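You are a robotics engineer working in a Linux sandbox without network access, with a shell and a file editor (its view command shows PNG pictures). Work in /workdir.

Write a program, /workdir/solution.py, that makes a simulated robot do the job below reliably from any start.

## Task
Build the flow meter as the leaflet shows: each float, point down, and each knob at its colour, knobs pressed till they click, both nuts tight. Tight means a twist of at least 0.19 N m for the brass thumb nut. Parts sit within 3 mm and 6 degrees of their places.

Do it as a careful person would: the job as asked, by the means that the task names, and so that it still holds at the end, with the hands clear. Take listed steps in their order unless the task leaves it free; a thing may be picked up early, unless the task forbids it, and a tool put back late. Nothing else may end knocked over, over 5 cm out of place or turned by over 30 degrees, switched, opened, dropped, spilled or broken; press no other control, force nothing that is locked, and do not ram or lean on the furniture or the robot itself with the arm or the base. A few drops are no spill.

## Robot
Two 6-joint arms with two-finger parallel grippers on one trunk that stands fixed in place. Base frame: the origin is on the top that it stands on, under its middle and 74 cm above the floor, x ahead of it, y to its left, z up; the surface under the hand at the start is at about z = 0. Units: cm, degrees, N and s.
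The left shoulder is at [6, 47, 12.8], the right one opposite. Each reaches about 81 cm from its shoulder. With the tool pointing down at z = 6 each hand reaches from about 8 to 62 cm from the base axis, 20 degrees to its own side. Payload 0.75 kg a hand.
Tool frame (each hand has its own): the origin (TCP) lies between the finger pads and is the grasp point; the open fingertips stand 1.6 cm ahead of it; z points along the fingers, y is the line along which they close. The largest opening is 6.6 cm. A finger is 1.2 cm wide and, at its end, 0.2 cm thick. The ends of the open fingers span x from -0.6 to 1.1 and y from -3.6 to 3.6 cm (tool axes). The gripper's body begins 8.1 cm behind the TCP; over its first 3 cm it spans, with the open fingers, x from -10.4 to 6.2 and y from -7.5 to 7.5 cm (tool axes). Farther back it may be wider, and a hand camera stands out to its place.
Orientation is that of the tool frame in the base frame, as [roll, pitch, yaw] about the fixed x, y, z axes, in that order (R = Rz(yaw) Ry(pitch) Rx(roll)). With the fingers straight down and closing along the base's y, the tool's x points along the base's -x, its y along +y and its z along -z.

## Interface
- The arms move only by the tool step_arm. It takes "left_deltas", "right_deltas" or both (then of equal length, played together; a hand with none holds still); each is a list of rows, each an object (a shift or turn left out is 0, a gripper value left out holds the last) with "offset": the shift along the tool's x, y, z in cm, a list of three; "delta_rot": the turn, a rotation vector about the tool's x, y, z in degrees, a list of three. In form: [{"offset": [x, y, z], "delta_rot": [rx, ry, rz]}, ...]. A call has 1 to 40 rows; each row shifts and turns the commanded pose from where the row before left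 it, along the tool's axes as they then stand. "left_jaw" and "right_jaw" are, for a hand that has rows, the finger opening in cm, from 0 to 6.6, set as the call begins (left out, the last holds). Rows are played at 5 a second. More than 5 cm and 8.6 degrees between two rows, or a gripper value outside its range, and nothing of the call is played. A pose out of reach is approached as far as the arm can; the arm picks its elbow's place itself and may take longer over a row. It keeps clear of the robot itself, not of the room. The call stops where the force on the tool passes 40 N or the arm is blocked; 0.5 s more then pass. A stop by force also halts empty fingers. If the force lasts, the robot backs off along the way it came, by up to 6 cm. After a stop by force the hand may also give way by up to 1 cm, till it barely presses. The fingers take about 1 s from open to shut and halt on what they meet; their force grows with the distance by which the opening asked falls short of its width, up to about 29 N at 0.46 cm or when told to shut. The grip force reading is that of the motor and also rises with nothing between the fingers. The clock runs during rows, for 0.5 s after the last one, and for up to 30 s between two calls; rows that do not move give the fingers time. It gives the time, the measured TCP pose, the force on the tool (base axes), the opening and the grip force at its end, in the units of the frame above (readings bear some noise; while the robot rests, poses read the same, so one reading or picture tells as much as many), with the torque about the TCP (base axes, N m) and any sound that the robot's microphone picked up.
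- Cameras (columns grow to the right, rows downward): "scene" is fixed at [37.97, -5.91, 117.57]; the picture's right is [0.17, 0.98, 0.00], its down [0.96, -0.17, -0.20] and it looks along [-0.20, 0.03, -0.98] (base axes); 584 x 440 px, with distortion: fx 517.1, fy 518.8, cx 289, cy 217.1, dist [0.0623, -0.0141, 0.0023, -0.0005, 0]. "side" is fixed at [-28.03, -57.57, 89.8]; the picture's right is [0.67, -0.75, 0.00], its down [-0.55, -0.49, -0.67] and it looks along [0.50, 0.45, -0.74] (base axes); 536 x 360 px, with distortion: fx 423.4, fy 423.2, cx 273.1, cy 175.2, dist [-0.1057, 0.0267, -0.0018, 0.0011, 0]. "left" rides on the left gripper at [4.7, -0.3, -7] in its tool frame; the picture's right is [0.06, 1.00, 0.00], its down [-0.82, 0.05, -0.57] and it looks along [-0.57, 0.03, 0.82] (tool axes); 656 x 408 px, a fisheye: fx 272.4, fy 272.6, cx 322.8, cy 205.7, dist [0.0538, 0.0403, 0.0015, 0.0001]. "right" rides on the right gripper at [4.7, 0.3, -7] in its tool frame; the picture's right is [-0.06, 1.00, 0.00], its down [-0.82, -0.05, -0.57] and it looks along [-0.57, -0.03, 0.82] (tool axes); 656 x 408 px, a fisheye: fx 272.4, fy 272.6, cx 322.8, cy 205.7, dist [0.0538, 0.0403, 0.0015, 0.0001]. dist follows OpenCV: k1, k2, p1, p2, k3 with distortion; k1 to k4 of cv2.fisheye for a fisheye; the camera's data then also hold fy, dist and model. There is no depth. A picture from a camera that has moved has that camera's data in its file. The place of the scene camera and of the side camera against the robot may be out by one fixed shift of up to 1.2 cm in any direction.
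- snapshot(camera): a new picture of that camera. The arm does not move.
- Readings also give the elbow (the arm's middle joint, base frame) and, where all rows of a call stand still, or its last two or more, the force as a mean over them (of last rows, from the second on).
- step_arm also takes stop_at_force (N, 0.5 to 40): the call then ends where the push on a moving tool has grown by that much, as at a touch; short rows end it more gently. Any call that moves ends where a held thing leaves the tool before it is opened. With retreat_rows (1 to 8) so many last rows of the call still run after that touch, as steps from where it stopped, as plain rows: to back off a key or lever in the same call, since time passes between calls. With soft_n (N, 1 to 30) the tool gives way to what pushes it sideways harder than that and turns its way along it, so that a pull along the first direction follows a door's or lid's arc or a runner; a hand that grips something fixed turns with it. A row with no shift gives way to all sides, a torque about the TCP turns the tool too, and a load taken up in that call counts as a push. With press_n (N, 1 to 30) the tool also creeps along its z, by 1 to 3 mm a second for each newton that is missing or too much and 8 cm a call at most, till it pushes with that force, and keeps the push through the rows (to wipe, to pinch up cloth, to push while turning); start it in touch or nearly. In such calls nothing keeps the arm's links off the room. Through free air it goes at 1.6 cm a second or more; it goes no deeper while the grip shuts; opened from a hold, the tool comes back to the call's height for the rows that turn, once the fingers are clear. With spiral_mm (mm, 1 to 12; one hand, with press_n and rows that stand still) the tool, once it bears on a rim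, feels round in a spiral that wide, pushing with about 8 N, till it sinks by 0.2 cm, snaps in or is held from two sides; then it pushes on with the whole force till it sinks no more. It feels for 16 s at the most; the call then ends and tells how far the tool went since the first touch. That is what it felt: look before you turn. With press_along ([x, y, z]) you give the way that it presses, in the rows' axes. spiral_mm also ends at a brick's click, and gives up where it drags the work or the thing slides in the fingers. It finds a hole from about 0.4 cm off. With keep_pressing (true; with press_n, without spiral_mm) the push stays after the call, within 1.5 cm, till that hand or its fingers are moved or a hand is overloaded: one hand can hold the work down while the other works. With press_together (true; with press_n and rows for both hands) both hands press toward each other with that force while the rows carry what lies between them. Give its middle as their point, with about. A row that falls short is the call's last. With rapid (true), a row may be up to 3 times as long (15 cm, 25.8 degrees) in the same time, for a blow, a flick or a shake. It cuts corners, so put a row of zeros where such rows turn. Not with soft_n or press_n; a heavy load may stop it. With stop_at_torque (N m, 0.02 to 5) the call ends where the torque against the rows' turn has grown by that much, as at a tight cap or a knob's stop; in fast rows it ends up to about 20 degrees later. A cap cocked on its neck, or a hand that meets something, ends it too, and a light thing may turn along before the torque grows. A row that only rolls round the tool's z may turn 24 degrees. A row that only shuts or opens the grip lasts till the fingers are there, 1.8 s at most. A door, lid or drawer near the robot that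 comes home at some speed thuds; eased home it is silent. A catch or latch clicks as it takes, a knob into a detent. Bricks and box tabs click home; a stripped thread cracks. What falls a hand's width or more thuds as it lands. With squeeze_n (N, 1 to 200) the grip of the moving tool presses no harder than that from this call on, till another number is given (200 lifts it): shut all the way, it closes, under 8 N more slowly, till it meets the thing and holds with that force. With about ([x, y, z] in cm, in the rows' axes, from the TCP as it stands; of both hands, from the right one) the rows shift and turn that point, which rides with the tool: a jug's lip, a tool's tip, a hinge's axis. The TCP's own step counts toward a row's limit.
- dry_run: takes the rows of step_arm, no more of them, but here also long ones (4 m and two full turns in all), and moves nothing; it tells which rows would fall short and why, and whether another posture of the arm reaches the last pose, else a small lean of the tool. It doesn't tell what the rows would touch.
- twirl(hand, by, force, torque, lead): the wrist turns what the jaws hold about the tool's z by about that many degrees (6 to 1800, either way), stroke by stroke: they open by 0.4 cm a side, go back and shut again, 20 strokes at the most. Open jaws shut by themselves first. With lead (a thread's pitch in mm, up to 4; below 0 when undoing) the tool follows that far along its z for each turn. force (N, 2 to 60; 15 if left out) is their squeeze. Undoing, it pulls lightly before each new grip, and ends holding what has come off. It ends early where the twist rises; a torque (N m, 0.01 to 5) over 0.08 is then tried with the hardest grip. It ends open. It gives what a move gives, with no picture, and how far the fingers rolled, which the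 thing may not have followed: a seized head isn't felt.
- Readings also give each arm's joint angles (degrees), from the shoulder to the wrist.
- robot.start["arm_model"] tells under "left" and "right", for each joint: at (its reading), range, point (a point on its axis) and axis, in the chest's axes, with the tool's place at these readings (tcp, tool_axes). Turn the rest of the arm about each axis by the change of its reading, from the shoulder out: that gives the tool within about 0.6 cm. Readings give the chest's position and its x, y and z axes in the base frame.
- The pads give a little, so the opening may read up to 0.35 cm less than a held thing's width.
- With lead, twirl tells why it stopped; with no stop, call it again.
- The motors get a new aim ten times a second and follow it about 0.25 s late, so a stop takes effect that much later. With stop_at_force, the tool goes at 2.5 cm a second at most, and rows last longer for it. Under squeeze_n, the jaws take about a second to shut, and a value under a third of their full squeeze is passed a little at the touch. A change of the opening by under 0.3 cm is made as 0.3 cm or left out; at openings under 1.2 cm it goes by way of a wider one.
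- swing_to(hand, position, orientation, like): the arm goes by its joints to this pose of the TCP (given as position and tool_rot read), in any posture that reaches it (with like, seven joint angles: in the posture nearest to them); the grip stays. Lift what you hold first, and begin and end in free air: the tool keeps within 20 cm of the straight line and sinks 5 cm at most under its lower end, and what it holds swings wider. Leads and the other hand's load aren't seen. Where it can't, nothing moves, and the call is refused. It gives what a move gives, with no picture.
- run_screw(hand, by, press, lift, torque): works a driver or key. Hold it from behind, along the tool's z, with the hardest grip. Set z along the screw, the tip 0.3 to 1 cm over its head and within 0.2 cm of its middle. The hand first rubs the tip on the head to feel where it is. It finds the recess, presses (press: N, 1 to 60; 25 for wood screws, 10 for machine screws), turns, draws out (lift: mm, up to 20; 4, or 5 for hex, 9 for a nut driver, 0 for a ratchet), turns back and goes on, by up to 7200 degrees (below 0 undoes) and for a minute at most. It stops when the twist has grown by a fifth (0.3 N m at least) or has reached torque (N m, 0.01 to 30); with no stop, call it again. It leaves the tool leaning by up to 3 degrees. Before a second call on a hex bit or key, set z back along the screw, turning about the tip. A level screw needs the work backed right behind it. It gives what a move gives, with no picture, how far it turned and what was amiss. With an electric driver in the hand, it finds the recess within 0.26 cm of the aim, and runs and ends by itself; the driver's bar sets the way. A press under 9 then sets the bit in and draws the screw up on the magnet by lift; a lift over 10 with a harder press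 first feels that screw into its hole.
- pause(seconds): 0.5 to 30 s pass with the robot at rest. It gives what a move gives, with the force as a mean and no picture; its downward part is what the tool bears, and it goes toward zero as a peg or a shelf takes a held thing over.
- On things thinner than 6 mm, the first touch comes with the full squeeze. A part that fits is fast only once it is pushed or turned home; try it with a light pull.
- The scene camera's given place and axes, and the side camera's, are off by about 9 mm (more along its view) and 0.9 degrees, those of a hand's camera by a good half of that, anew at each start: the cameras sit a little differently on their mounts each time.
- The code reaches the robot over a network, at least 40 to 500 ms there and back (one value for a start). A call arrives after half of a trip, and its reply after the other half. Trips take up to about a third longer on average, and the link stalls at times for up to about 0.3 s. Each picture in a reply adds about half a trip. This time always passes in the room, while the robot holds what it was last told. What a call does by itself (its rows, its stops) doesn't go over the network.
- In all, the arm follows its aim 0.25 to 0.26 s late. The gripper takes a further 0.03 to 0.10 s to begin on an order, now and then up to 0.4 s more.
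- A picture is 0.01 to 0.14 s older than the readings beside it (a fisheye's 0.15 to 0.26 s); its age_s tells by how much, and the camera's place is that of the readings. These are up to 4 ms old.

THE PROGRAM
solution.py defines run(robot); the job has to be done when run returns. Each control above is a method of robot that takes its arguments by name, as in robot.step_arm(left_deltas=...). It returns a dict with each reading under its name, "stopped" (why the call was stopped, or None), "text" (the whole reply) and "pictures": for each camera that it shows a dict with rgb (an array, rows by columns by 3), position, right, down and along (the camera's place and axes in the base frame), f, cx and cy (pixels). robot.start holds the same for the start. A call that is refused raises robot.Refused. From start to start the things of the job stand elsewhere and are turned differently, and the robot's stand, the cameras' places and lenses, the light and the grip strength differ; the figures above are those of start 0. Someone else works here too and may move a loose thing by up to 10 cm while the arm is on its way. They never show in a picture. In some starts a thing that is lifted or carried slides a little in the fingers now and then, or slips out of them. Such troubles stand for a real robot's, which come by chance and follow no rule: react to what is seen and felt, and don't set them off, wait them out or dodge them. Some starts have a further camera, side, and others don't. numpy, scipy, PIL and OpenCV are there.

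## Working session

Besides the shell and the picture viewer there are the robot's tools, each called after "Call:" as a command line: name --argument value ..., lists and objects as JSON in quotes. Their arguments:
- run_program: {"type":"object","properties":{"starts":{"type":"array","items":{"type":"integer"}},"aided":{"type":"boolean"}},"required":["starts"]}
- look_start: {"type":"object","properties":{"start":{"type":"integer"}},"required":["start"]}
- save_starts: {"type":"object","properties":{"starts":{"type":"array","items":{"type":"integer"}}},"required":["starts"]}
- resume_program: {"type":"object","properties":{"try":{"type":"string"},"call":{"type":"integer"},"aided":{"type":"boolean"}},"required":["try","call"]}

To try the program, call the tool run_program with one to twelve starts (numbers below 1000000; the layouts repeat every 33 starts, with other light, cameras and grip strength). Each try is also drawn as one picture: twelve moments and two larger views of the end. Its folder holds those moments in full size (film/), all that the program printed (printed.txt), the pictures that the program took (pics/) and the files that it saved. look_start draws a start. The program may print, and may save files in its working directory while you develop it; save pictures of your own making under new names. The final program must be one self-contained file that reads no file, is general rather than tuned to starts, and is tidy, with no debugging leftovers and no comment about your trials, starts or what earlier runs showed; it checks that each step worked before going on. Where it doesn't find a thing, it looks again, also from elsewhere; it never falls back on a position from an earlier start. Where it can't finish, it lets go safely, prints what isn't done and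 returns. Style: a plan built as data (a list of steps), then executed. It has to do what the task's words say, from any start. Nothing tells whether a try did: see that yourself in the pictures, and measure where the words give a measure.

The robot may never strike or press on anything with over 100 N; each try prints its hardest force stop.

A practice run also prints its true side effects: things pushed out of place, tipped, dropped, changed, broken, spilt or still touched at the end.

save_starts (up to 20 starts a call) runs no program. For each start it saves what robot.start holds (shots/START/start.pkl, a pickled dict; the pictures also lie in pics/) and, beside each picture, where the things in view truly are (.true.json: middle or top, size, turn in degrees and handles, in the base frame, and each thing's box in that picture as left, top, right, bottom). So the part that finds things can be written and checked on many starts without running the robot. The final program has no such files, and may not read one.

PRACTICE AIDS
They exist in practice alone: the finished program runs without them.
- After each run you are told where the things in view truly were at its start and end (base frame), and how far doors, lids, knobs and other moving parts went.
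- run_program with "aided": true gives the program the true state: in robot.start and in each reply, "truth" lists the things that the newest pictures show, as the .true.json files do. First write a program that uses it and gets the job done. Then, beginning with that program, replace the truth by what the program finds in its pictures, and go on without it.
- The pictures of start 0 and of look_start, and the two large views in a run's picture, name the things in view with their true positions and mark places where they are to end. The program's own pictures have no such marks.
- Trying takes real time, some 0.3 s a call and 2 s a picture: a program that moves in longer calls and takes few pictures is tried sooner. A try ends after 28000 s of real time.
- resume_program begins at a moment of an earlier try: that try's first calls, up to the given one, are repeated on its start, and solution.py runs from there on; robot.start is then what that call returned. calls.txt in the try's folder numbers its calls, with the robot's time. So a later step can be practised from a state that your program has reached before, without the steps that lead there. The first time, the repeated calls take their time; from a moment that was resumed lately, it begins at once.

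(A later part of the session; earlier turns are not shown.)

```bash
cd /workdir; wc -l src/*.py; ls
```

```text
   114 src/10_geometry.py
   195 src/20_arm.py
    91 src/25_view.py
   162 src/30_space.py
   175 src/35_shapes.py
    64 src/40_models.py
   139 src/45_fit.py
   152 src/50_search.py
    96 src/52_finder.py
    73 src/55_calibration.py
    80 src/60_bench.py
   137 src/65_survey.py
   167 src/70_grips.py
   449 src/80_skills.py
    51 src/90_plan.py
   146 src/95_run.py
  2291 total
__pycache__
build.py
core.py
devlib.py
lib0.py
lib1.py
pics
runs
shots
solution.py
src
start0
tmp
```

```bash
cd /workdir; cat src/20_arm.py src/30_space.py
```

```text
# ---------------------------------------------------------------- the arms

UPPER_ARM, FOREARM, HAND = np.array([6.0, 0.0, 30.0]), 30.0, 20.0
JOINT_LOW = np.array([-165, -95, 22, -110, 14, -170.0])
JOINT_HIGH = np.array([165, 66, 165, 110, 122, 170.0])
SLACK = np.array([0.2, 0.5, 0.3, 0.12, 0.17, 0.22])  # how far friction holds each joint behind its aim
STIFFNESS = np.array([43, 265, 227, 10.4, 37, 10.4])  # N m for each radian
ROLL = np.eye(6)[5]
WIDE_OPEN = 6.6


class Arm:
    """One arm with its gripper and camera.

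    The joints' readings are off by constant offsets, and the shoulder is not
    quite where it is said to be; the calibration finds both. joints and pose
    are the corrected ones, and so are all goals.
    """

    def __init__(self, robot, side):
        self.robot, self.side = robot, side
        start = robot.start
        self.shoulder = np.add(start["arm_model"][side]["point"][1], start["chest position"])
        self.outward = np.sign(self.shoulder[1])
        self.offsets, self.misplaced, self.sag = np.zeros(6), pose(), np.zeros(6)
        self.sounds = []
        self.read(start)
        self.given_mount = inverse(self.reading) @ camera_pose(start["pictures"][side])
        self.mount, self.seen_mount = self.given_mount, None
        self.command = self.reading
        self.jaw = self.opening
        self.load = None

    def links(self, q):
        """The elbow's and the wrist's places and the tool's pose at these joint angles."""
        q = np.moveaxis(np.asarray(q, float), -1, 0)
        upper = turn(Z, q[0]) @ turn(Y, q[1])
        fore = upper @ turn(Y, q[2] - 90)
        tool = fore @ turn(X, q[3]) @ turn(Y, q[4]) @ turn(X, q[5]) @ turn(Y, 90)
        elbow = self.shoulder + upper @ UPPER_ARM
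        wrist = elbow + FOREARM * fore[..., 0]
        tool = pose(wrist + HAND * tool[..., 2], tool)
        return apply(self.misplaced, elbow), apply(self.misplaced, wrist), self.misplaced @ tool

    def tool_at(self, q):
        return self.links(q)[2]

    def joints_for(self, tool, spare=0.05):
        """Joint angles, elbow up, for tool poses; NaN where the arm has not this much length to spare."""
        tool = inverse(self.misplaced) @ tool
        x, y, z = np.moveaxis(tool[..., :3, 3] - HAND * tool[..., :3, 2] - self.shoulder, -1, 0)
        far, upper = np.sqrt(x * x + y * y + z * z), norm(UPPER_ARM)
        short = far > upper + FOREARM - spare
        at_shoulder = np.arccos(np.clip((upper**2 + far**2 - FOREARM**2) / (2 * upper * far), -1, 1))
        at_elbow = np.arccos(np.clip((upper**2 + FOREARM**2 - far**2) / (2 * upper * FOREARM), -1, 1))
        crank = np.arctan2(UPPER_ARM[0], UPPER_ARM[2])
        a, b, c = np.degrees([np.arctan2(y, x), np.arctan2(np.hypot(x, y), z) - at_shoulder - crank,
                              np.pi - at_elbow + crank])
        M = np.swapaxes(turn(Z, a) @ turn(Y, b + c - 90), -1, -2) @ tool[..., :3, :3] @ turn(Y, -90)
        d, e, f = np.degrees([np.arctan2(M[..., 1, 0], -M[..., 2, 0]), np.arccos(np.clip(M[..., 0, 0], -1, 1)),
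                              np.arctan2(M[..., 0, 1], M[..., 0, 2])])
        return np.where(short[..., None], np.nan, np.stack([a, b, c, d, e, f], -1))

    def leeway(self, q):
        """How far joint angles are from the nearest end of their range; below 0 out of reach."""
        return np.nan_to_num(np.minimum(q - JOINT_LOW, JOINT_HIGH - q).min(-1), nan=-99)

    def read(self, reply):
        side = self.side
        R = Rotation.from_euler("xyz", reply[side + "_tool_rot"], degrees=True).as_matrix()
        self.reading = pose(reply[side + "_position"], R)
        self.opening = reply[side + "_grip_width"]
        self.reply = reply
        self.sounds += [line for line in reply["text"].splitlines() if line.startswith("heard")]

    def corrected(self, reading):
        """The true joint angles at a pose as the robot reads it."""
        return self.joints_for(self.misplaced @ reading, -np.inf) + self.offsets

    def as_read(self, q):
        return inverse(self.misplaced) @ self.tool_at(np.asarray(q) - self.offsets)

    @property
    def joints(self):
        return self.corrected(self.reading)

    @property
    def pose(self):
        return self.tool_at(self.joints)

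    def divide(self, path, step, angle, eased=False):
        """The path from its first set of joint angles on, in legs of at most this step and angle."""
        legs = []
        for a, b in zip(path, path[1:]):
            poses = self.tool_at(np.linspace(a, b, 7))
            moves = 6 * twist_of(inverse(poses[:-1]) @ poses[1:])
            count = max(norm(moves[:, :3], axis=1).max() / step, norm(moves[:, 3:], axis=1).max() / angle,
                        np.abs(b - a).max() / angle)
            parts = np.linspace(0, 1, int(1.5 * count + 3 if eased else count + 2))[1:, None]
            legs += list(a + (b - a) * (parts**2 * (3 - 2 * parts) if eased else parts))
        return np.array(legs)

    def rows(self, poses):
        """Rows that lead through these poses, to two decimals as the robot takes them, and the pose at their end."""
        rows, here = [], self.command
        for goal in poses:
            step = np.round(twist_of(inverse(here) @ goal), 2)
            rows.append({"offset": step[:3].tolist(), "delta_rot": step[3:].tolist()})
            here = here @ twist(step)
        return {self.side + "_deltas": rows}, here

    def can_reach(self, path):
        """Whether the robot itself finds that the arm can take these joint angles in turn."""
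        return "fall short" not in self.robot.dry_run(**self.rows(self.as_read(path))[0])["text"]

    def send(self, goals, jaw=None, **options):
        """Plays a row for each pose, given as the robot reads it. Only a call with options may end early."""
        settings = dict(options)
        if jaw is not None:
            self.jaw = settings[self.side + "_jaw"] = float(np.clip(jaw, 0, WIDE_OPEN))
        for first in range(0, len(goals), 40):
            rows, end = self.rows(goals[first:first + 40])
            self.read(self.robot.step_arm(**rows, **settings))
            why = self.reply["stopped"] or ("out of reach" if "out of reach" in self.reply["text"] else None)
            self.command = self.reading if why else end
            if why and not options:
                raise Trouble(f"the {self.side} arm stopped: {why}")

    def play(self, aims, jaw=None, **options):
        """Aims at each set of joint angles in turn."""
        self.send(self.as_read(self.divide([self.corrected(self.command), *aims], 4.5, 8.0)), jaw, **options)

    def roll(self, by):
        """Turns the wrist alone; gives the twist (N m) that is read against a clockwise turn."""
        self.send(self.command @ pose(R=turn(Z, np.linspace(0, by, int(abs(by) / 20) + 2)[1:])))
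        return self.reply[self.side + "_wrist_torque"][2]

    def follow(self, path, jaw=None, eased=False, learn=0.7):
        """Moves through joint angles, aiming beyond them by what each joint sags and sticks."""
        path = self.divide([self.joints, *path], 3.5, 6.5, eased)
        heading = np.clip(np.diff(path, axis=0, prepend=[self.joints]) / 0.05, -1, 1)
        self.play(path + self.sag + SLACK * heading, jaw)
        self.sag = np.clip(self.sag + learn * np.abs(heading[-1]) * (path[-1] - self.joints), -2, 2)

    def slide(self, goal, step=0.8, **options):
        """Moves the tool on a straight line to a pose."""
        count = int(norm(goal[:3, 3] - self.pose[:3, 3]) / step) + 1
        path = self.joints_for(between(self.pose, goal, np.linspace(0, 1, count + 1)[1:]))
        if not np.isfinite(path).all():
            raise Trouble(f"the {self.side} arm is too short")
        self.follow(path, **options)

    def settle(self, goal, tolerance, point=(0, 0, 1), tries=8):
        """Brings a point of the tool level with and over its place at the goal.

        Each try backs off a little and comes down again, so that friction
        holds every joint from the side from which it goes on.
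        """
        q, lower = self.joints_for(np.array([goal, shifted(goal, -0.5 * Z)]))
        if not np.isfinite(q).all():
            raise Trouble(f"the {self.side} arm is too short")
        down = np.where(lower - q < -0.01, -1, 1)
        back = q - down * [0.3, 0.6, 0.7, 0.4, 0.5, 0.4]
        sag, heights = self.sag, []
        for count in range(tries):
            miss = apply(self.pose, point) - apply(goal, point)
            heights.append(miss[2])
            if norm(miss * [1, 1, 0.5]) < tolerance * (1 + 0.1 * count):
                return
            if count > 2 and min(heights[-3:]) > 0.28:
                self.sag = sag
                raise Trouble(f"something is in the {self.side} hand's way")
            self.follow([back, q - 0.2 * down, q], learn=0.6)

    def push(self, force, point, sink=0.0):
        """Aims each joint beyond its angle by as much as makes a point of the tool bear with a force (N)."""
        q = self.joints
        levers = (apply(self.tool_at(q + 0.01 * np.eye(6)), point) - apply(self.pose, point)) / np.radians(0.01)
        beyond = np.degrees(0.01 * levers @ force / STIFFNESS)
        lower = np.nan_to_num(self.joints_for(shifted(self.pose, -sink * Z)) - q)
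        beyond += lower + SLACK * np.clip((beyond + lower) / 0.2, -1, 1)
        self.play(np.linspace(self.corrected(self.command), q + self.sag + beyond, 4)[1:])

    def grip(self, jaw):
        self.send([self.command], jaw)

    def rest(self, seconds=0.5):
        self.read(self.robot.pause(seconds=seconds))


def camera_pose(picture):
    axes = np.array([picture["right"], picture["down"], picture["along"]], float).T
    return pose(picture["position"], Rotation.from_matrix(axes).as_matrix())


# ---------------------------------------------------------------- free space

def block(x0, x1, y0, y1, z0, z1, corner=0.0):
    """A solid as its middle, its half sizes and the radius of its upright corners."""
    return [(x0 + x1) / 2, (y0 + y1) / 2, (z0 + z1) / 2, (x1 - x0) / 2, (y1 - y0) / 2, (z1 - z0) / 2, corner]


def post(x, y, radius, z0, z1):
    return block(x - radius, x + radius, y - radius, y + radius, z0, z1, radius)


class Solids:
    """Solids at their poses, given as pairs of a pose and a list of solids."""

    def __init__(self, groups):
        listed = [(where, solid) for where, solids in groups for solid in solids]
        sizes = np.array([solid for _, solid in listed], np.float32).reshape(-1, 7)
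        frames = np.array([where for where, _ in listed]).reshape(-1, 4, 4) @ pose(sizes[:, :3])
        self.into, self.half, self.corner = inverse(frames).astype(np.float32), sizes[:, 3:6], sizes[:, 6]
        extent = (np.abs(frames[:, :3, :3]) @ self.half[..., None])[..., 0]
        self.low, self.high = frames[:, :3, 3] - extent, frames[:, :3, 3] + extent

    def distance(self, points, limit):
        """From each point to the nearest solid: below 0 inside one, and the limit at most."""
        P = np.ascontiguousarray(points.reshape(-1, 3).T, np.float32)
        nearest = np.full(P.shape[1], limit, np.float32)
        near = ((self.low - limit < P.max(1)) & (self.high + limit > P.min(1))).all(1)
        for k in np.flatnonzero(near):
            x, y, z = np.abs(self.into[k, :3, :3] @ P + self.into[k, :3, 3:]) - self.half[k, :, None]
            side = outside(x + self.corner[k], y + self.corner[k]) - self.corner[k]
            np.minimum(nearest, outside(side, z), out=nearest)
        return nearest.reshape(points.shape[:-1])


def outside(a, b):
    return np.sqrt(np.maximum(a, 0)**2 + np.maximum(b, 0)**2) + np.minimum(np.maximum(a, b), 0)


FINGERTIP = 1.6


def finger_section(z):
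    """A finger at this z of the tool: its ends in x, and how far its two faces lie outside the opening."""
    back = FINGERTIP - z
    return (np.maximum(-0.12 - 0.365 * back, -2.7), np.minimum(0.86 + 0.21 * back, 2.4),
            0.1 * back, np.minimum(0.23 + 0.41 * back, 2.9))


def finger_balls():
    balls = []
    for z in (1.47, 1.2, 0.85, 0.4, -0.15, -0.8, -1.6, -2.6, -3.8, -5.2, -6.8):
        low, high, inner, outer = finger_section(z)
        low, radius = min(low, -0.6), (outer - inner) / 2
        count = int(np.clip(np.ceil((high - low) / radius / 2), 2, 5))
        balls += [(x, inner + radius, z, radius) for x in np.linspace(low + radius, high - radius, count)]
    return np.array(balls)


FINGER_BALLS = finger_balls()
BODY_BALLS = np.array(
    [(x, y, -9.9, 2.0) for x in (-2.3, 0.8) for y in (-6, -3, 0, 3, 6)]
    + [(4.7, y, -8.4, 2.0) for y in (-0.8, 0.8)]
    + [(x, y, z, 2.4) for x, z in ((-5.5, -12.5), (-8.8, -11.3), (-9.0, -14)) for y in (-1.2, 1.2)]
    + [(0, 0, z, 3.8) for z in (-13.5, -17, -20.5)])

COARSE_HAND = np.array([(0, 0, -2, 4.5), (0, -4, -9, 4.5), (0, 4, -9, 4.5), (-7, 0, -12, 4.5), (0, 0, -17, 4.5)])


def hand_balls(opening):
    """Balls (x, y, z, radius) in the tool's frame that fill the gripper."""
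    finger = FINGER_BALLS + [0, opening / 2, 0, 0]
    return np.vstack([finger, finger * [1, -1, 1, 1], BODY_BALLS])


def filling(shape, where):
    """Balls that fill a thing at this pose."""
    balls = []
    for solid in np.array(shape.solids):
        radius = max(solid[3:6].min(), min(solid[3:5].min(), 1.2), 0.5)
        spans = np.maximum(solid[3:6] - 0.7 * radius, 0) * (solid[3:6] > 1.01 * radius)
        steps = grid(*(np.linspace(-span, span, int(np.ceil(1.1 * span / max(radius, 0.9))) + 1) for span in spans))
        balls += [(*apply(where, solid[:3] + step), radius) for step in zip(*steps)]
    return np.array(balls)


def arm_balls(arm, q, balls):
    """The middles and radii of the tool's balls, and of some along the arm, at these joint angles."""
    elbow, wrist, tool = arm.links(q)
    along = np.array([0.0, 0.2, 0.4, 0.6, 0.8])[:, None]
    forearm = elbow[..., None, :] + along * (wrist - elbow)[..., None, :]
    middles = np.concatenate([apply(tool, balls[:, :3]), forearm], -2)
    return middles, np.append(balls[:, 3], [5.0, 4.5, 4.0, 3.5, 3.5])


DRUM_RADIUS, DRUM_HEIGHT = 11.1, 9.2


def room_at_foot(arm, q):
    """How far the hand is from the drum round the arm's foot, out of which the robot keeps its open fingers."""
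    balls = hand_balls(WIDE_OPEN)
    x, y, z = np.moveaxis(apply(arm.as_read(q), balls[:, :3]) - arm.shoulder * [1, 1, 0], -1, 0)
    return (outside(np.hypot(x, y) - DRUM_RADIUS, z - DRUM_HEIGHT) - balls[:, 3]).min(-1)


class Space:
    """The room that one arm has among solids, with these balls riding on its tool."""

    WEIGHTS = np.array([1.0, 1.0, 0.7, 0.4, 0.45, 0.25])

    def __init__(self, arm, solids, balls):
        self.arm, self.solids, self.balls = arm, solids, balls

    def clearance(self, q):
        """The smallest gap at each set of joint angles, up to 3 cm; far below 0 out of reach."""
        q = np.asarray(q)
        gaps = np.full(q.shape[:-1], -9.0)
        valid = np.isfinite(q).all(-1)
        if valid.any():
            middles, radii = arm_balls(self.arm, q[valid], self.balls)
            gaps[valid] = np.minimum((self.solids.distance(middles, 8.0) - radii).min(-1), room_at_foot(self.arm, q[valid]))
        return np.minimum(gaps, 3.0)

    def route(self, start, goal, margin=1.8):
        """Joint angles that lead from start to goal with this gap, or with less near ends that have less."""
        ends, end_gaps = self.arm.tool_at([start, goal])[:, :3, 3], self.clearance([start, goal])

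        def surplus(q):
            away = norm(self.arm.tool_at(q)[:, None, :3, 3] - ends, axis=-1)
            return self.clearance(q) - np.minimum((end_gaps - 0.2 + 0.15 * away).min(-1), margin)

        def passable(a, b):
            return surplus(np.linspace(a, b, int(norm((b - a) * self.WEIGHTS) / 1.0) + 2)).min() >= 0

        if passable(start, goal):
            return [goal]
        chance = np.random.default_rng(0)
        level = self.arm.tool_at(np.linspace(start, goal, 5))
        raised = self.arm.joints_for(np.vstack([shifted(level, rise * Z) for rise in (2, 4, 7, 10, 14)]))
        for spread, count in ((0, 0), (8, 300), (16, 300), (30, 500)):
            along = np.clip(chance.uniform(-0.2, 1.2, (count, 1)), 0, 1)
            nodes = np.vstack([raised, start + along * (goal - start) + chance.normal(0, spread, (count, 6))])
            nodes = nodes[self.arm.leeway(nodes) > 0]
            nodes = np.vstack([start, goal, nodes[surplus(nodes) > 0.3][:110]])
            lengths = norm((nodes[:, None] - nodes) * self.WEIGHTS, axis=-1) + 3
            free = set()
            for _ in range(250):
                came_from = dijkstra(lengths, indices=1, return_predecessors=True)[1]
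                if came_from[0] < 0:
                    break
                way = [0]
                while way[-1] != 1:
                    way.append(came_from[way[-1]])
                for a, b in zip(way, way[1:]):
                    if (a, b) not in free and not passable(nodes[a], nodes[b]):
                        lengths[a, b] = lengths[b, a] = 0
                        break
                    free.add((a, b))
                else:
                    return list(nodes[way[1:]])
        raise Trouble(f"the {self.arm.side} arm finds no free way")
```

```bash
cd /workdir; cat src/60_bench.py src/70_grips.py src/90_plan.py src/95_run.py
```

```text
# ---------------------------------------------------------------- the bench

def furniture(arms):
    """The table, the camera's pole and the arms' eight-sided feet."""
    table = Shape("table", [block(-60, 120, -120, 120, -20, 0)])
    pole = Shape("pole", [post(0, 0, 5.8, 0, 7), post(0, 0, 3.8, 0, 20), post(0, 0, 2.6, 0, 90)])
    plate = Shape("foot plate", [block(-10.2, 10.2, -4.2, 4.2, 0, 1.5), block(-4.2, 4.2, -10.2, 10.2, 0, 1.5)])
    foot = Shape("foot", [post(0, 0, 7, 0, 8), post(0, 0, 6, 0, 17), block(-20, -6, -5.5, 5.5, 0, 8)])
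    return [Thing(table, pose()), Thing(pole, pose())] + [
        Thing(shape, flat(*arm.shoulder[:2], 0, yaw)) for arm in arms for shape, yaw in ((plate, 0), (plate, 45), (foot, 0))]


UNEXPLORED = [Thing(Shape("parts", [block(12, 60, -40, 40, 0, 16.5)]), pose()),
              Thing(Shape("leaflet", [block(0, 10, -40, 50, 0, 32)]), pose((37, 0, 0), turn(Y, 28)))]


def unseen(arms):
    """What a travelling hand keeps clear of besides: whatever may stand on the mat, and the drums round the feet."""
    drums = [post(*arm.shoulder[:2], DRUM_RADIUS - 1.5, 0, DRUM_HEIGHT - 1.5) for arm in arms]
    return Thing(Shape("unseen things", [block(-10, 62, -64, 64, 0, 3), *drums]), pose())


class Bench:
    """The two arms, and what is known of the things round them."""

    def __init__(self, robot):
        self.robot = robot
        self.arms = [Arm(robot, side) for side in ("left", "right")]
        self.fixed, self.unseen = furniture(self.arms), unseen(self.arms)
        self.things = list(UNEXPLORED)
        self.meter = None
        self.chance = np.random.default_rng(0)

    def other(self, arm):
        return self.arms[1 - self.arms.index(arm)]

    def look(self, arm):
        arm.rest()
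        self.other(arm).read(arm.reply)
        return View(self.robot.snapshot(camera=arm.side)["pictures"][arm.side], arm)

    def standing(self, *left_out):
        return [thing for thing in self.things if thing.state not in ("held", "missing") and thing not in left_out]

    def held(self, *arms):
        return [Thing(arm.load.part.shape, arm.pose @ arm.load.pose) for arm in arms if arm.load]

    def space(self, arm, balls, left_out=(), idle=None, added=()):
        """The arm's room; idle gives the other arm's joint angles, if not those that it has now."""
        other = self.other(arm)
        middles, radii = arm_balls(other, other.joints if idle is None else idle, COARSE_HAND)
        bulk = Thing(Shape("arm", [post(x, y, r, z - r, z + r) for (x, y, z), r in zip(middles, radii)]), pose())
        return Space(arm, solids_of([*self.fixed, bulk, *self.held(other), *self.standing(*left_out), *added]), balls)

    def balls(self, arm):
        """Balls in the tool's frame that fill the hand and what it holds."""
        held = [filling(arm.load.part.shape, arm.load.pose)] if arm.load else []
        return np.vstack([hand_balls(arm.opening), *held])

    def travel(self, arm, goal, jaw=None):
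        """Takes the arm, with what it holds, to these joint angles by a free way."""
        balls = self.balls(arm) if jaw is None else np.vstack([self.balls(arm), hand_balls(jaw)])
        arm.follow(self.space(arm, balls, added=[self.unseen]).route(arm.joints, goal), jaw, eased=True)

    def park(self, arm):
        if np.abs(arm.joints - parked(arm)).max() > 4:
            self.travel(arm, parked(arm), WIDE_OPEN)


def overhead(arm, inward, radius, height, lean=0):
    """Joint angles that hold the tool at a bearing and distance from the shoulder."""
    bearing = -inward * arm.outward
    place = arm.shoulder * [1, 1, 0] + radius * turn(Z, bearing) @ X + height * Z
    return arm.joints_for(pose(place, downward(bearing, lean)))


def parked(arm):
    return overhead(arm, -10, 24, 26)


# ---------------------------------------------------------------- choosing grips

PAD = np.array([0.1, 0, 1.0])  # the point of the tool that takes a part's hold
LIFT = 5.0
EASY, HARD = 5.5, 25  # costs from which a move is worth one, or two, stops on the way


@dataclass
class Place:
    """Where a part is let go, from how much higher it comes down, and how the hand steps aside as it opens."""
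    pose: np.ndarray
    entry: float = 0.0
    aside: tuple = (0, 0, 0)


@dataclass
class Move:
    """One arm's way to carry a part: its pose in the tool's frame, on the table and at the end."""
    part: Thing
    arm: Arm
    grip: np.ndarray
    opening: float
    start: np.ndarray
    place: Place
    cost: float
    is_final: bool = True

    @property
    def tool(self):
        return self.start @ inverse(self.grip)


def grips_of(shape, cramped):
    """The poses that a part may have in the tool's frame, and what each gives up in safety."""
    leans = np.arange(-180, 180, 7.5) if shape.is_round else np.arange(-50, 51, 2.5)
    lean, across, out, hold = grid(leans, (0, -0.25, 0.3) if cramped else (0,), (0, 0.3) if cramped else (0,),
                                   range(1 if shape.is_round and not cramped else len(shape.holds)))
    held = pose(np.array(shape.holds)[hold], downward(0 if shape.is_round else 90, lean))
    risks = 4 * (np.abs(across) + out) + (2 * hold if shape.is_round else 0.12 * held[:, 1, 3]**2)
    return pose(PAD + across[:, None] * X + out[:, None] * Z) @ inverse(held), risks


def alike(shape, where):
    """The poses in which a part looks as it does in this one."""
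    if not shape.is_round:
        return where @ pose(R=turn(Z, [0, 180]))
    if not 10 < tilt_of(where) < 170:
        return where @ pose(R=turn(Z, np.arange(0, 360, 15)))
    turned_ = where @ pose(R=turn(Z, np.degrees(np.arctan2(where[2, 1], where[2, 0])) + np.array([0, 180])))
    return np.vstack([turned_, shape.flipped(turned_)]) if shape.is_reversible else turned_


def pick_opening(shape, cramped=False):
    return min(shape.width + (0.9 if cramped else 1.4), WIDE_OPEN)


def release_opening(shape):
    return max(shape.width + 0.7, 1.3)


def hold_costs(bench, arm, part, place, grips, opening, rise):
    """For each grip and each like pose, how awkward it is to come down on a part that stands at a place."""
    tools = pose(place.aside) @ alike(part.shape, place.pose) @ inverse(grips)[:, None]
    costs = np.full(tools.shape[:2], np.inf)
    usable = tools[..., 2, 2] < -0.45
    q = arm.joints_for(np.array([shifted(tools[usable], height * Z) for height in (0, 1.2, 2.5, (2.5 + rise) / 2, rise)]))
    leeway = arm.leeway(q).min(0)
    space = bench.space(arm, hand_balls(opening), [part], parked(bench.other(arm)), [Thing(part.shape, place.pose)])
    gaps = space.clearance(np.where(leeway[:, None] > 0, q, np.nan)).min(0)
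    awkward = (((180 - tilt_of(tools[usable])) / 22)**2 + (q[0, :, 5] / 110)**2 + (q[0, :, 3] / 50)**2
               + np.interp(leeway, (0, 3, 4.5, 8), (60, 12, 1.5, 0))
               + np.interp(gaps, (-0.5, -0.3, 0, 0.1, 0.25, 0.5), (120, 40, 9, 4, 1.2, 0)))
    costs[usable] = np.where(gaps > -0.5, awkward, np.inf)
    return costs


def put_costs(bench, arm, part, place, grips):
    return hold_costs(bench, arm, part, place, grips, release_opening(part.shape), place.entry + 2.5)


def least_cost(moves):
    return min([move.cost for move in moves], default=np.inf)


def varied(moves, count):
    """The first so many moves, leaving out those that come to the part much as an earlier one does."""
    chosen, left = [], np.ones(len(moves), bool)
    approaches = np.array([[*move.tool[:3, :3].ravel(), move.arm.outward] for move in moves])
    while left.any() and len(chosen) < count:
        chosen.append(moves[left.argmax()])
        left &= norm(approaches - approaches[left.argmax()], axis=1) > 0.3
    return chosen


def moves_between(bench, part, start, place):
    """The ways in which one arm can take a part from a pose to a place, the best first."""
    starts, ends, moves = alike(part.shape, start), alike(part.shape, place.pose), []
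    for cramped, arm in itertools.product((False, True), bench.arms):
        if cramped and least_cost(moves) < EASY:
            break
        (grips, risks), opening = grips_of(part.shape, cramped), pick_opening(part.shape, cramped)
        picks = hold_costs(bench, arm, part, Place(start), grips, opening, LIFT)
        grips, risks, picks = (values[np.isfinite(picks).any(1)] for values in (grips, risks, picks))
        if len(grips):
            puts = put_costs(bench, arm, part, place, grips)
            costs = 0.5 * picks + (puts.min(1) + risks + cramped)[:, None]
            moves += [Move(part, arm, grips[g], opening, starts[s], replace(place, pose=ends[puts[g].argmin()]), costs[g, s])
                      for g, s in np.argwhere(np.isfinite(costs))]
    return varied(sorted(moves, key=lambda move: move.cost)[:2000], 20)


def stops_for(bench, part, lying):
    """Free places on the mat, between the arms, where a part may be stood or laid down."""
    shape, ways = part.shape, [pose()]
    if lying:
        rest = min(shape.lying, key=lambda rest: abs(tilt_of(rest) - tilt_of(part.pose)))
        ways = [flat(0, 0, 0, yaw) @ rest for yaw in range(0, 360, 45 if shape.is_round else 360)]
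    x, y, yaw = grid(np.arange(10, 45, 2.0), np.arange(-24, 25, 2.0), (0,) if shape.is_round else (0, 45, 90, 135))
    spots = pose(np.column_stack([x, y, 0 * x]), turn(Z, yaw))
    balls = np.vstack([filling(shape, way) for way in ways])
    solids = solids_of([*bench.fixed[1:], *bench.standing(part)])
    gaps = (solids.distance(apply(spots, balls[:, :3]), 9.0) - balls[:, 3]).min(1)
    chosen = []
    for k in np.argsort(0.2 * np.abs(y) + 0.05 * x - np.minimum(gaps, 5)):
        if len(chosen) < 3 and gaps[k] > 1.2 and all(norm((spot - spots[k])[:3, 3]) > 7 for spot in chosen):
            chosen.append(spots[k])
    return [Place(spot @ way) for spot in chosen for way in ways]


def relays(bench, part, place):
    """Moves to a stop on the mat, from which the other hand or another grip does better.

    A part that is far from upright may first have to be laid down another way round.
    """
    def followed_by(moves, onward):
        return [replace(move, cost=move.cost + onward + 2, is_final=False) for move in moves[:7] if np.isfinite(onward)]

    def moves_via(start, stop, onward):
        return followed_by(moves_between(bench, part, start, stop), onward) if np.isfinite(onward) else []

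    stands = [(stop, least_cost(moves_between(bench, part, stop.pose, place))) for stop in stops_for(bench, part, False)]
    moves = [move for stand in stands for move in moves_via(part.pose, *stand)]
    if stands and part.shape.is_round and tilt_of(part.pose) > 10 and least_cost(moves) > HARD:
        lays = [(stop, moves_between(bench, part, part.pose, stop)) for stop in stops_for(bench, part, True)]
        for stop, there in sorted((lay for lay in lays if lay[1]), key=lambda lay: least_cost(lay[1]))[:8]:
            nearest = min(stands, key=lambda stand: norm((stand[0].pose - stop.pose)[:3, 3]))
            moves += followed_by(there, least_cost(moves_via(stop.pose, *nearest)))
    return moves


def hides_its_ends(part):
    """Whether it is a knob on its side, which shows its top or its bore only once it is stood up."""
    return part.shape in KNOBS.values() and 10 < tilt_of(part.pose) < 170


def choose_move(bench, parts, place, whim):
    """The best move for any of these parts; the greater the whim, the likelier another one."""
    moves = [move for part in parts if not hides_its_ends(part) for move in moves_between(bench, part, part.pose, place)]
    if least_cost(moves) > EASY:
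        moves += [move for part in parts if part.state == "loose" for move in relays(bench, part, place)]
    for move in sorted(moves, key=lambda move: move.cost + whim * bench.chance.random())[:30]:
        bench.park(bench.other(move.arm))
        if move.arm.can_reach(move.arm.joints_for(np.array([shifted(move.tool, LIFT * Z), move.tool]))):
            return move
    raise Trouble(f"no hand can take the {parts[0].shape.name} to its place")


# ---------------------------------------------------------------- the plan

@dataclass
class Step:
    """A part, its seat in the meter's frame, and the skills that put it there and finish it.

    The part first meets the meter at entry above its seat. If fall is given,
    it is let go that much above the seat, turned by slant, while the hand
    steps back by aside. Till it is finished it may stand proud of its seat.
    """
    shape: Shape
    seat: tuple
    entry: float
    put: Callable = insert
    finish: Callable = None
    fall: float = 0.0
    slant: tuple = (0, 0, 0)
    aside: float = 0.0
    proud: float = 0.0

    def seat_in(self, meter):
        return meter.pose @ pose(self.seat)

    def is_seated(self, part, meter):
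        off = part.middle - apply(self.seat_in(meter), self.shape.middle)
        return part.shape is self.shape and tilt_of(part.pose) < 5 and norm(off[:2]) < 0.38 and off[2] < 0.35 + self.proud

    def place(self, meter):
        release = meter.pose @ pose(np.add(self.seat, self.fall * Z), turn(np.array(self.slant)))
        return Place(release, self.entry - self.fall, self.aside * meter.pose[:3, 0])


TUBE_FOOT = DECK - 1.5
TUBE_TOP = TUBE_FOOT + TUBE.height
PLATE_SEAT = (SLOT_X, 0, DECK - 1.1)
BAR_FOOT = DECK + SLEEVE.height - 0.1
NUT_FOOT = BAR_FOOT + BAR.height

PLAN = (
    [Step(KNOBS[colour], (KNOB_X, y, DECK - 0.6), 1.1, finish=click, proud=0.6) for colour, y in COLOUR_Y.items()]
    + [Step(SLEEVE, (0, y, DECK - 0.05), ROD_TOP - DECK + 0.05) for y in (ROD_Y, -ROD_Y)]
    + [Step(TUBE, (0, y, TUBE_FOOT), 1.5) for y in COLOUR_Y.values()]
    + [Step(FLOATS[colour], (0, y, TUBE_FOOT), TUBE.height, fall=8.0) for colour, y in COLOUR_Y.items()]
    + [Step(STOPPER, (0, y, TUBE_TOP - 0.88), 0.88) for y in COLOUR_Y.values()]
    + [Step(PLATE, PLATE_SEAT, 1.6, put=slot_in, fall=0.8, slant=(-4, 1.5, 0), aside=0.25)]
    + [Step(BAR, (0, 0, BAR_FOOT), ROD_TOP - BAR_FOOT)]
    + [Step(NUT, (0, y, NUT_FOOT), ROD_TOP - NUT_FOOT, finish=tighten, fall=0.6, proud=0.6)
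       for y in (ROD_Y, -ROD_Y)]
    + [Step(PLATE, PLATE_SEAT, 1.6, finish=stand_upright)])


# ---------------------------------------------------------------- carrying out the plan

ATTEMPTS = 9


def fetch(bench, shape, place, whim):
    """Takes a part into a hand that can bring it to its place; gives that arm."""
    for _ in range(5):
        parts = [part for part in bench.things if part.shape is shape and part.state in ("loose", "racked")]
        if not parts:
            raise Lost(f"no {shape.name} is to be seen")
        in_the_way = [part for part in parts if norm((part.pose - place.pose)[:2, 3]) < 1.5]
        move = choose_move(bench, in_the_way or parts, place, whim)
        log(f"{shape.name} {move.arm.side} cost {move.cost:.1f} final {move.is_final} lean {180 - tilt_of(move.start @ inverse(move.grip)):.0f} {180 - tilt_of(move.place.pose @ inverse(move.grip)):.0f} at {move.part.middle} opening {move.opening:.1f}")
        pick(bench, move)
        if move.is_final:
            return move.arm
        set_down(bench, move.arm, move.place)
    raise Trouble(f"no good grip on the {shape.name} is found")


def looks_at(bench, arm, part):
    """Pictures of a placed part, one at a time: from where the hand is, then from the meter's front or back."""
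    yield bench.look(bench.other(arm) if part.shape is PLATE else arm)
    postures = postures_round(bench, arm, part.middle, 8)
    for q in sorted(postures, key=lambda q: -abs((inverse(bench.meter.pose) @ arm.tool_at(q) @ arm.mount)[0, 3] - SLOT_X))[:3]:
        bench.travel(arm, q)
        yield bench.look(arm)


def check_seat(bench, arm, step, part):
    hiders = solids_of([thing for thing in bench.standing(part) if thing.shape is not TUBE])
    spread = play_of((0.1, 0.1, 0.3), 1.5) if part.shape.is_round else play_of((0.1, 0.25, 0.3), (2.5, 1.5, 1))
    best = UNSEEN
    for view in looks_at(bench, arm, part):
        found = fit(part.shape, part.pose, [view], spread, hiders, 600)
        log(f"  seat {found.support:.2f}/{found.count:.0f} {twist_of(inverse(part.pose) @ found.pose)}", part, found.pose)
        if found.support > 0.42 and found.count > 6:
            if step.is_seated(Thing(part.shape, found.pose), bench.meter):
                part.state = "placed"
                return
            best = best_of([best, found])
    if best.count:
        part.pose, part.state = best.pose, "loose"
        raise Trouble(f"the {part.shape.name} does not sit in its place")
    part.state = "missing"
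    raise Lost(f"the {part.shape.name} is not to be seen in its place")


def clear_hands(bench):
    """Lifts both hands clear after a mishap; tells whether one has lost what it held."""
    dropped = False
    for arm in bench.arms:
        arm.rest()
        if arm.load and has_slipped(arm):
            part = arm.load.part
            part.pose, part.state, arm.load, dropped = arm.pose @ arm.load.pose, "missing", None, True
        if not arm.load and 0.12 < arm.opening and arm.jaw == 0:
            arm.grip(arm.opening + 1)
        rise(bench, arm, 0.5)
    return dropped


def put_aside(bench, arm):
    """Sets what the hand holds down on the mat."""
    part = arm.load.part
    for stop in stops_for(bench, part, False) + stops_for(bench, part, True):
        if np.isfinite(put_costs(bench, arm, part, stop, arm.load.pose[None])).any():
            return set_down(bench, arm, suited(bench, arm, stop))
    raise Trouble(f"there is no room to put the {part.shape.name} down")


def recover(bench, step, mishap, attempt):
    """Gets ready for another attempt at a step; gives its part if that has found its seat by itself."""
    if clear_hands(bench) or isinstance(mishap, Lost):
        look_again(bench, attempt, [(step.shape, step.seat_in(bench.meter))])
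        for part in bench.things:
            if part.state == "loose" and step.is_seated(part, bench.meter):
                part.pose, part.state = step.seat_in(bench.meter), "placed"
                return part
    for arm in bench.arms:
        if arm.load and step.shape is not PLATE:
            costs = put_costs(bench, arm, arm.load.part, step.place(bench.meter), arm.load.pose[None])
            if attempt % 3 == 0 or costs.min() > 4 * EASY:
                put_aside(bench, arm)
    return None


def carry_out(bench, step):
    place, mishap = step.place(bench.meter), None
    part = next((part for part in bench.things if part.state == "placed" and step.is_seated(part, bench.meter)), None)
    for attempt in range(ATTEMPTS):
        try:
            if mishap:
                part = recover(bench, step, mishap, attempt) or part
            if part is None or part.state not in ("released", "placed"):
                arm = next((arm for arm in bench.arms if arm.load), None) or fetch(bench, step.shape, place, 2 * attempt)
                part = arm.load.part
                step.put(bench, arm, step, suited(bench, arm, place))
            if part.state == "released":
                check_seat(bench, arm, step, part)
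            if step.finish:
                step.finish(bench, part)
            return
        except (Trouble, bench.robot.Refused) as trouble:
            print(f"{step.shape.name}: {trouble}")
            log(f"TROUBLE {step.shape.name}: {trouble}")
            mishap = trouble
    raise Trouble(mishap)


def get_to_know(bench):
    for attempt in range(3):
        try:
            return explore(bench, attempt)
        except (Trouble, bench.robot.Refused) as trouble:
            print(f"survey: {trouble}")
    raise Trouble("the table could not be surveyed")


def withdraw(bench):
    """Leaves both hands empty and out of the way."""
    for arm in bench.arms:
        try:
            if arm.load:
                clear_hands(bench)
            if arm.load:
                put_aside(bench, arm)
            rise(bench, arm, 0.5)
            bench.park(arm)
        except (Trouble, bench.robot.Refused) as trouble:
            print(f"withdrawing: {trouble}")


def run(robot):
    bench, left = Bench(robot), list(PLAN)
    try:
        get_to_know(bench)
        while left:
            carry_out(bench, left[0])
            left.pop(0)
    except Trouble as trouble:
        print(f"Stopped, because {trouble}. Not done: {', '.join(step.shape.name for step in left)}.")
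    withdraw(bench)
```

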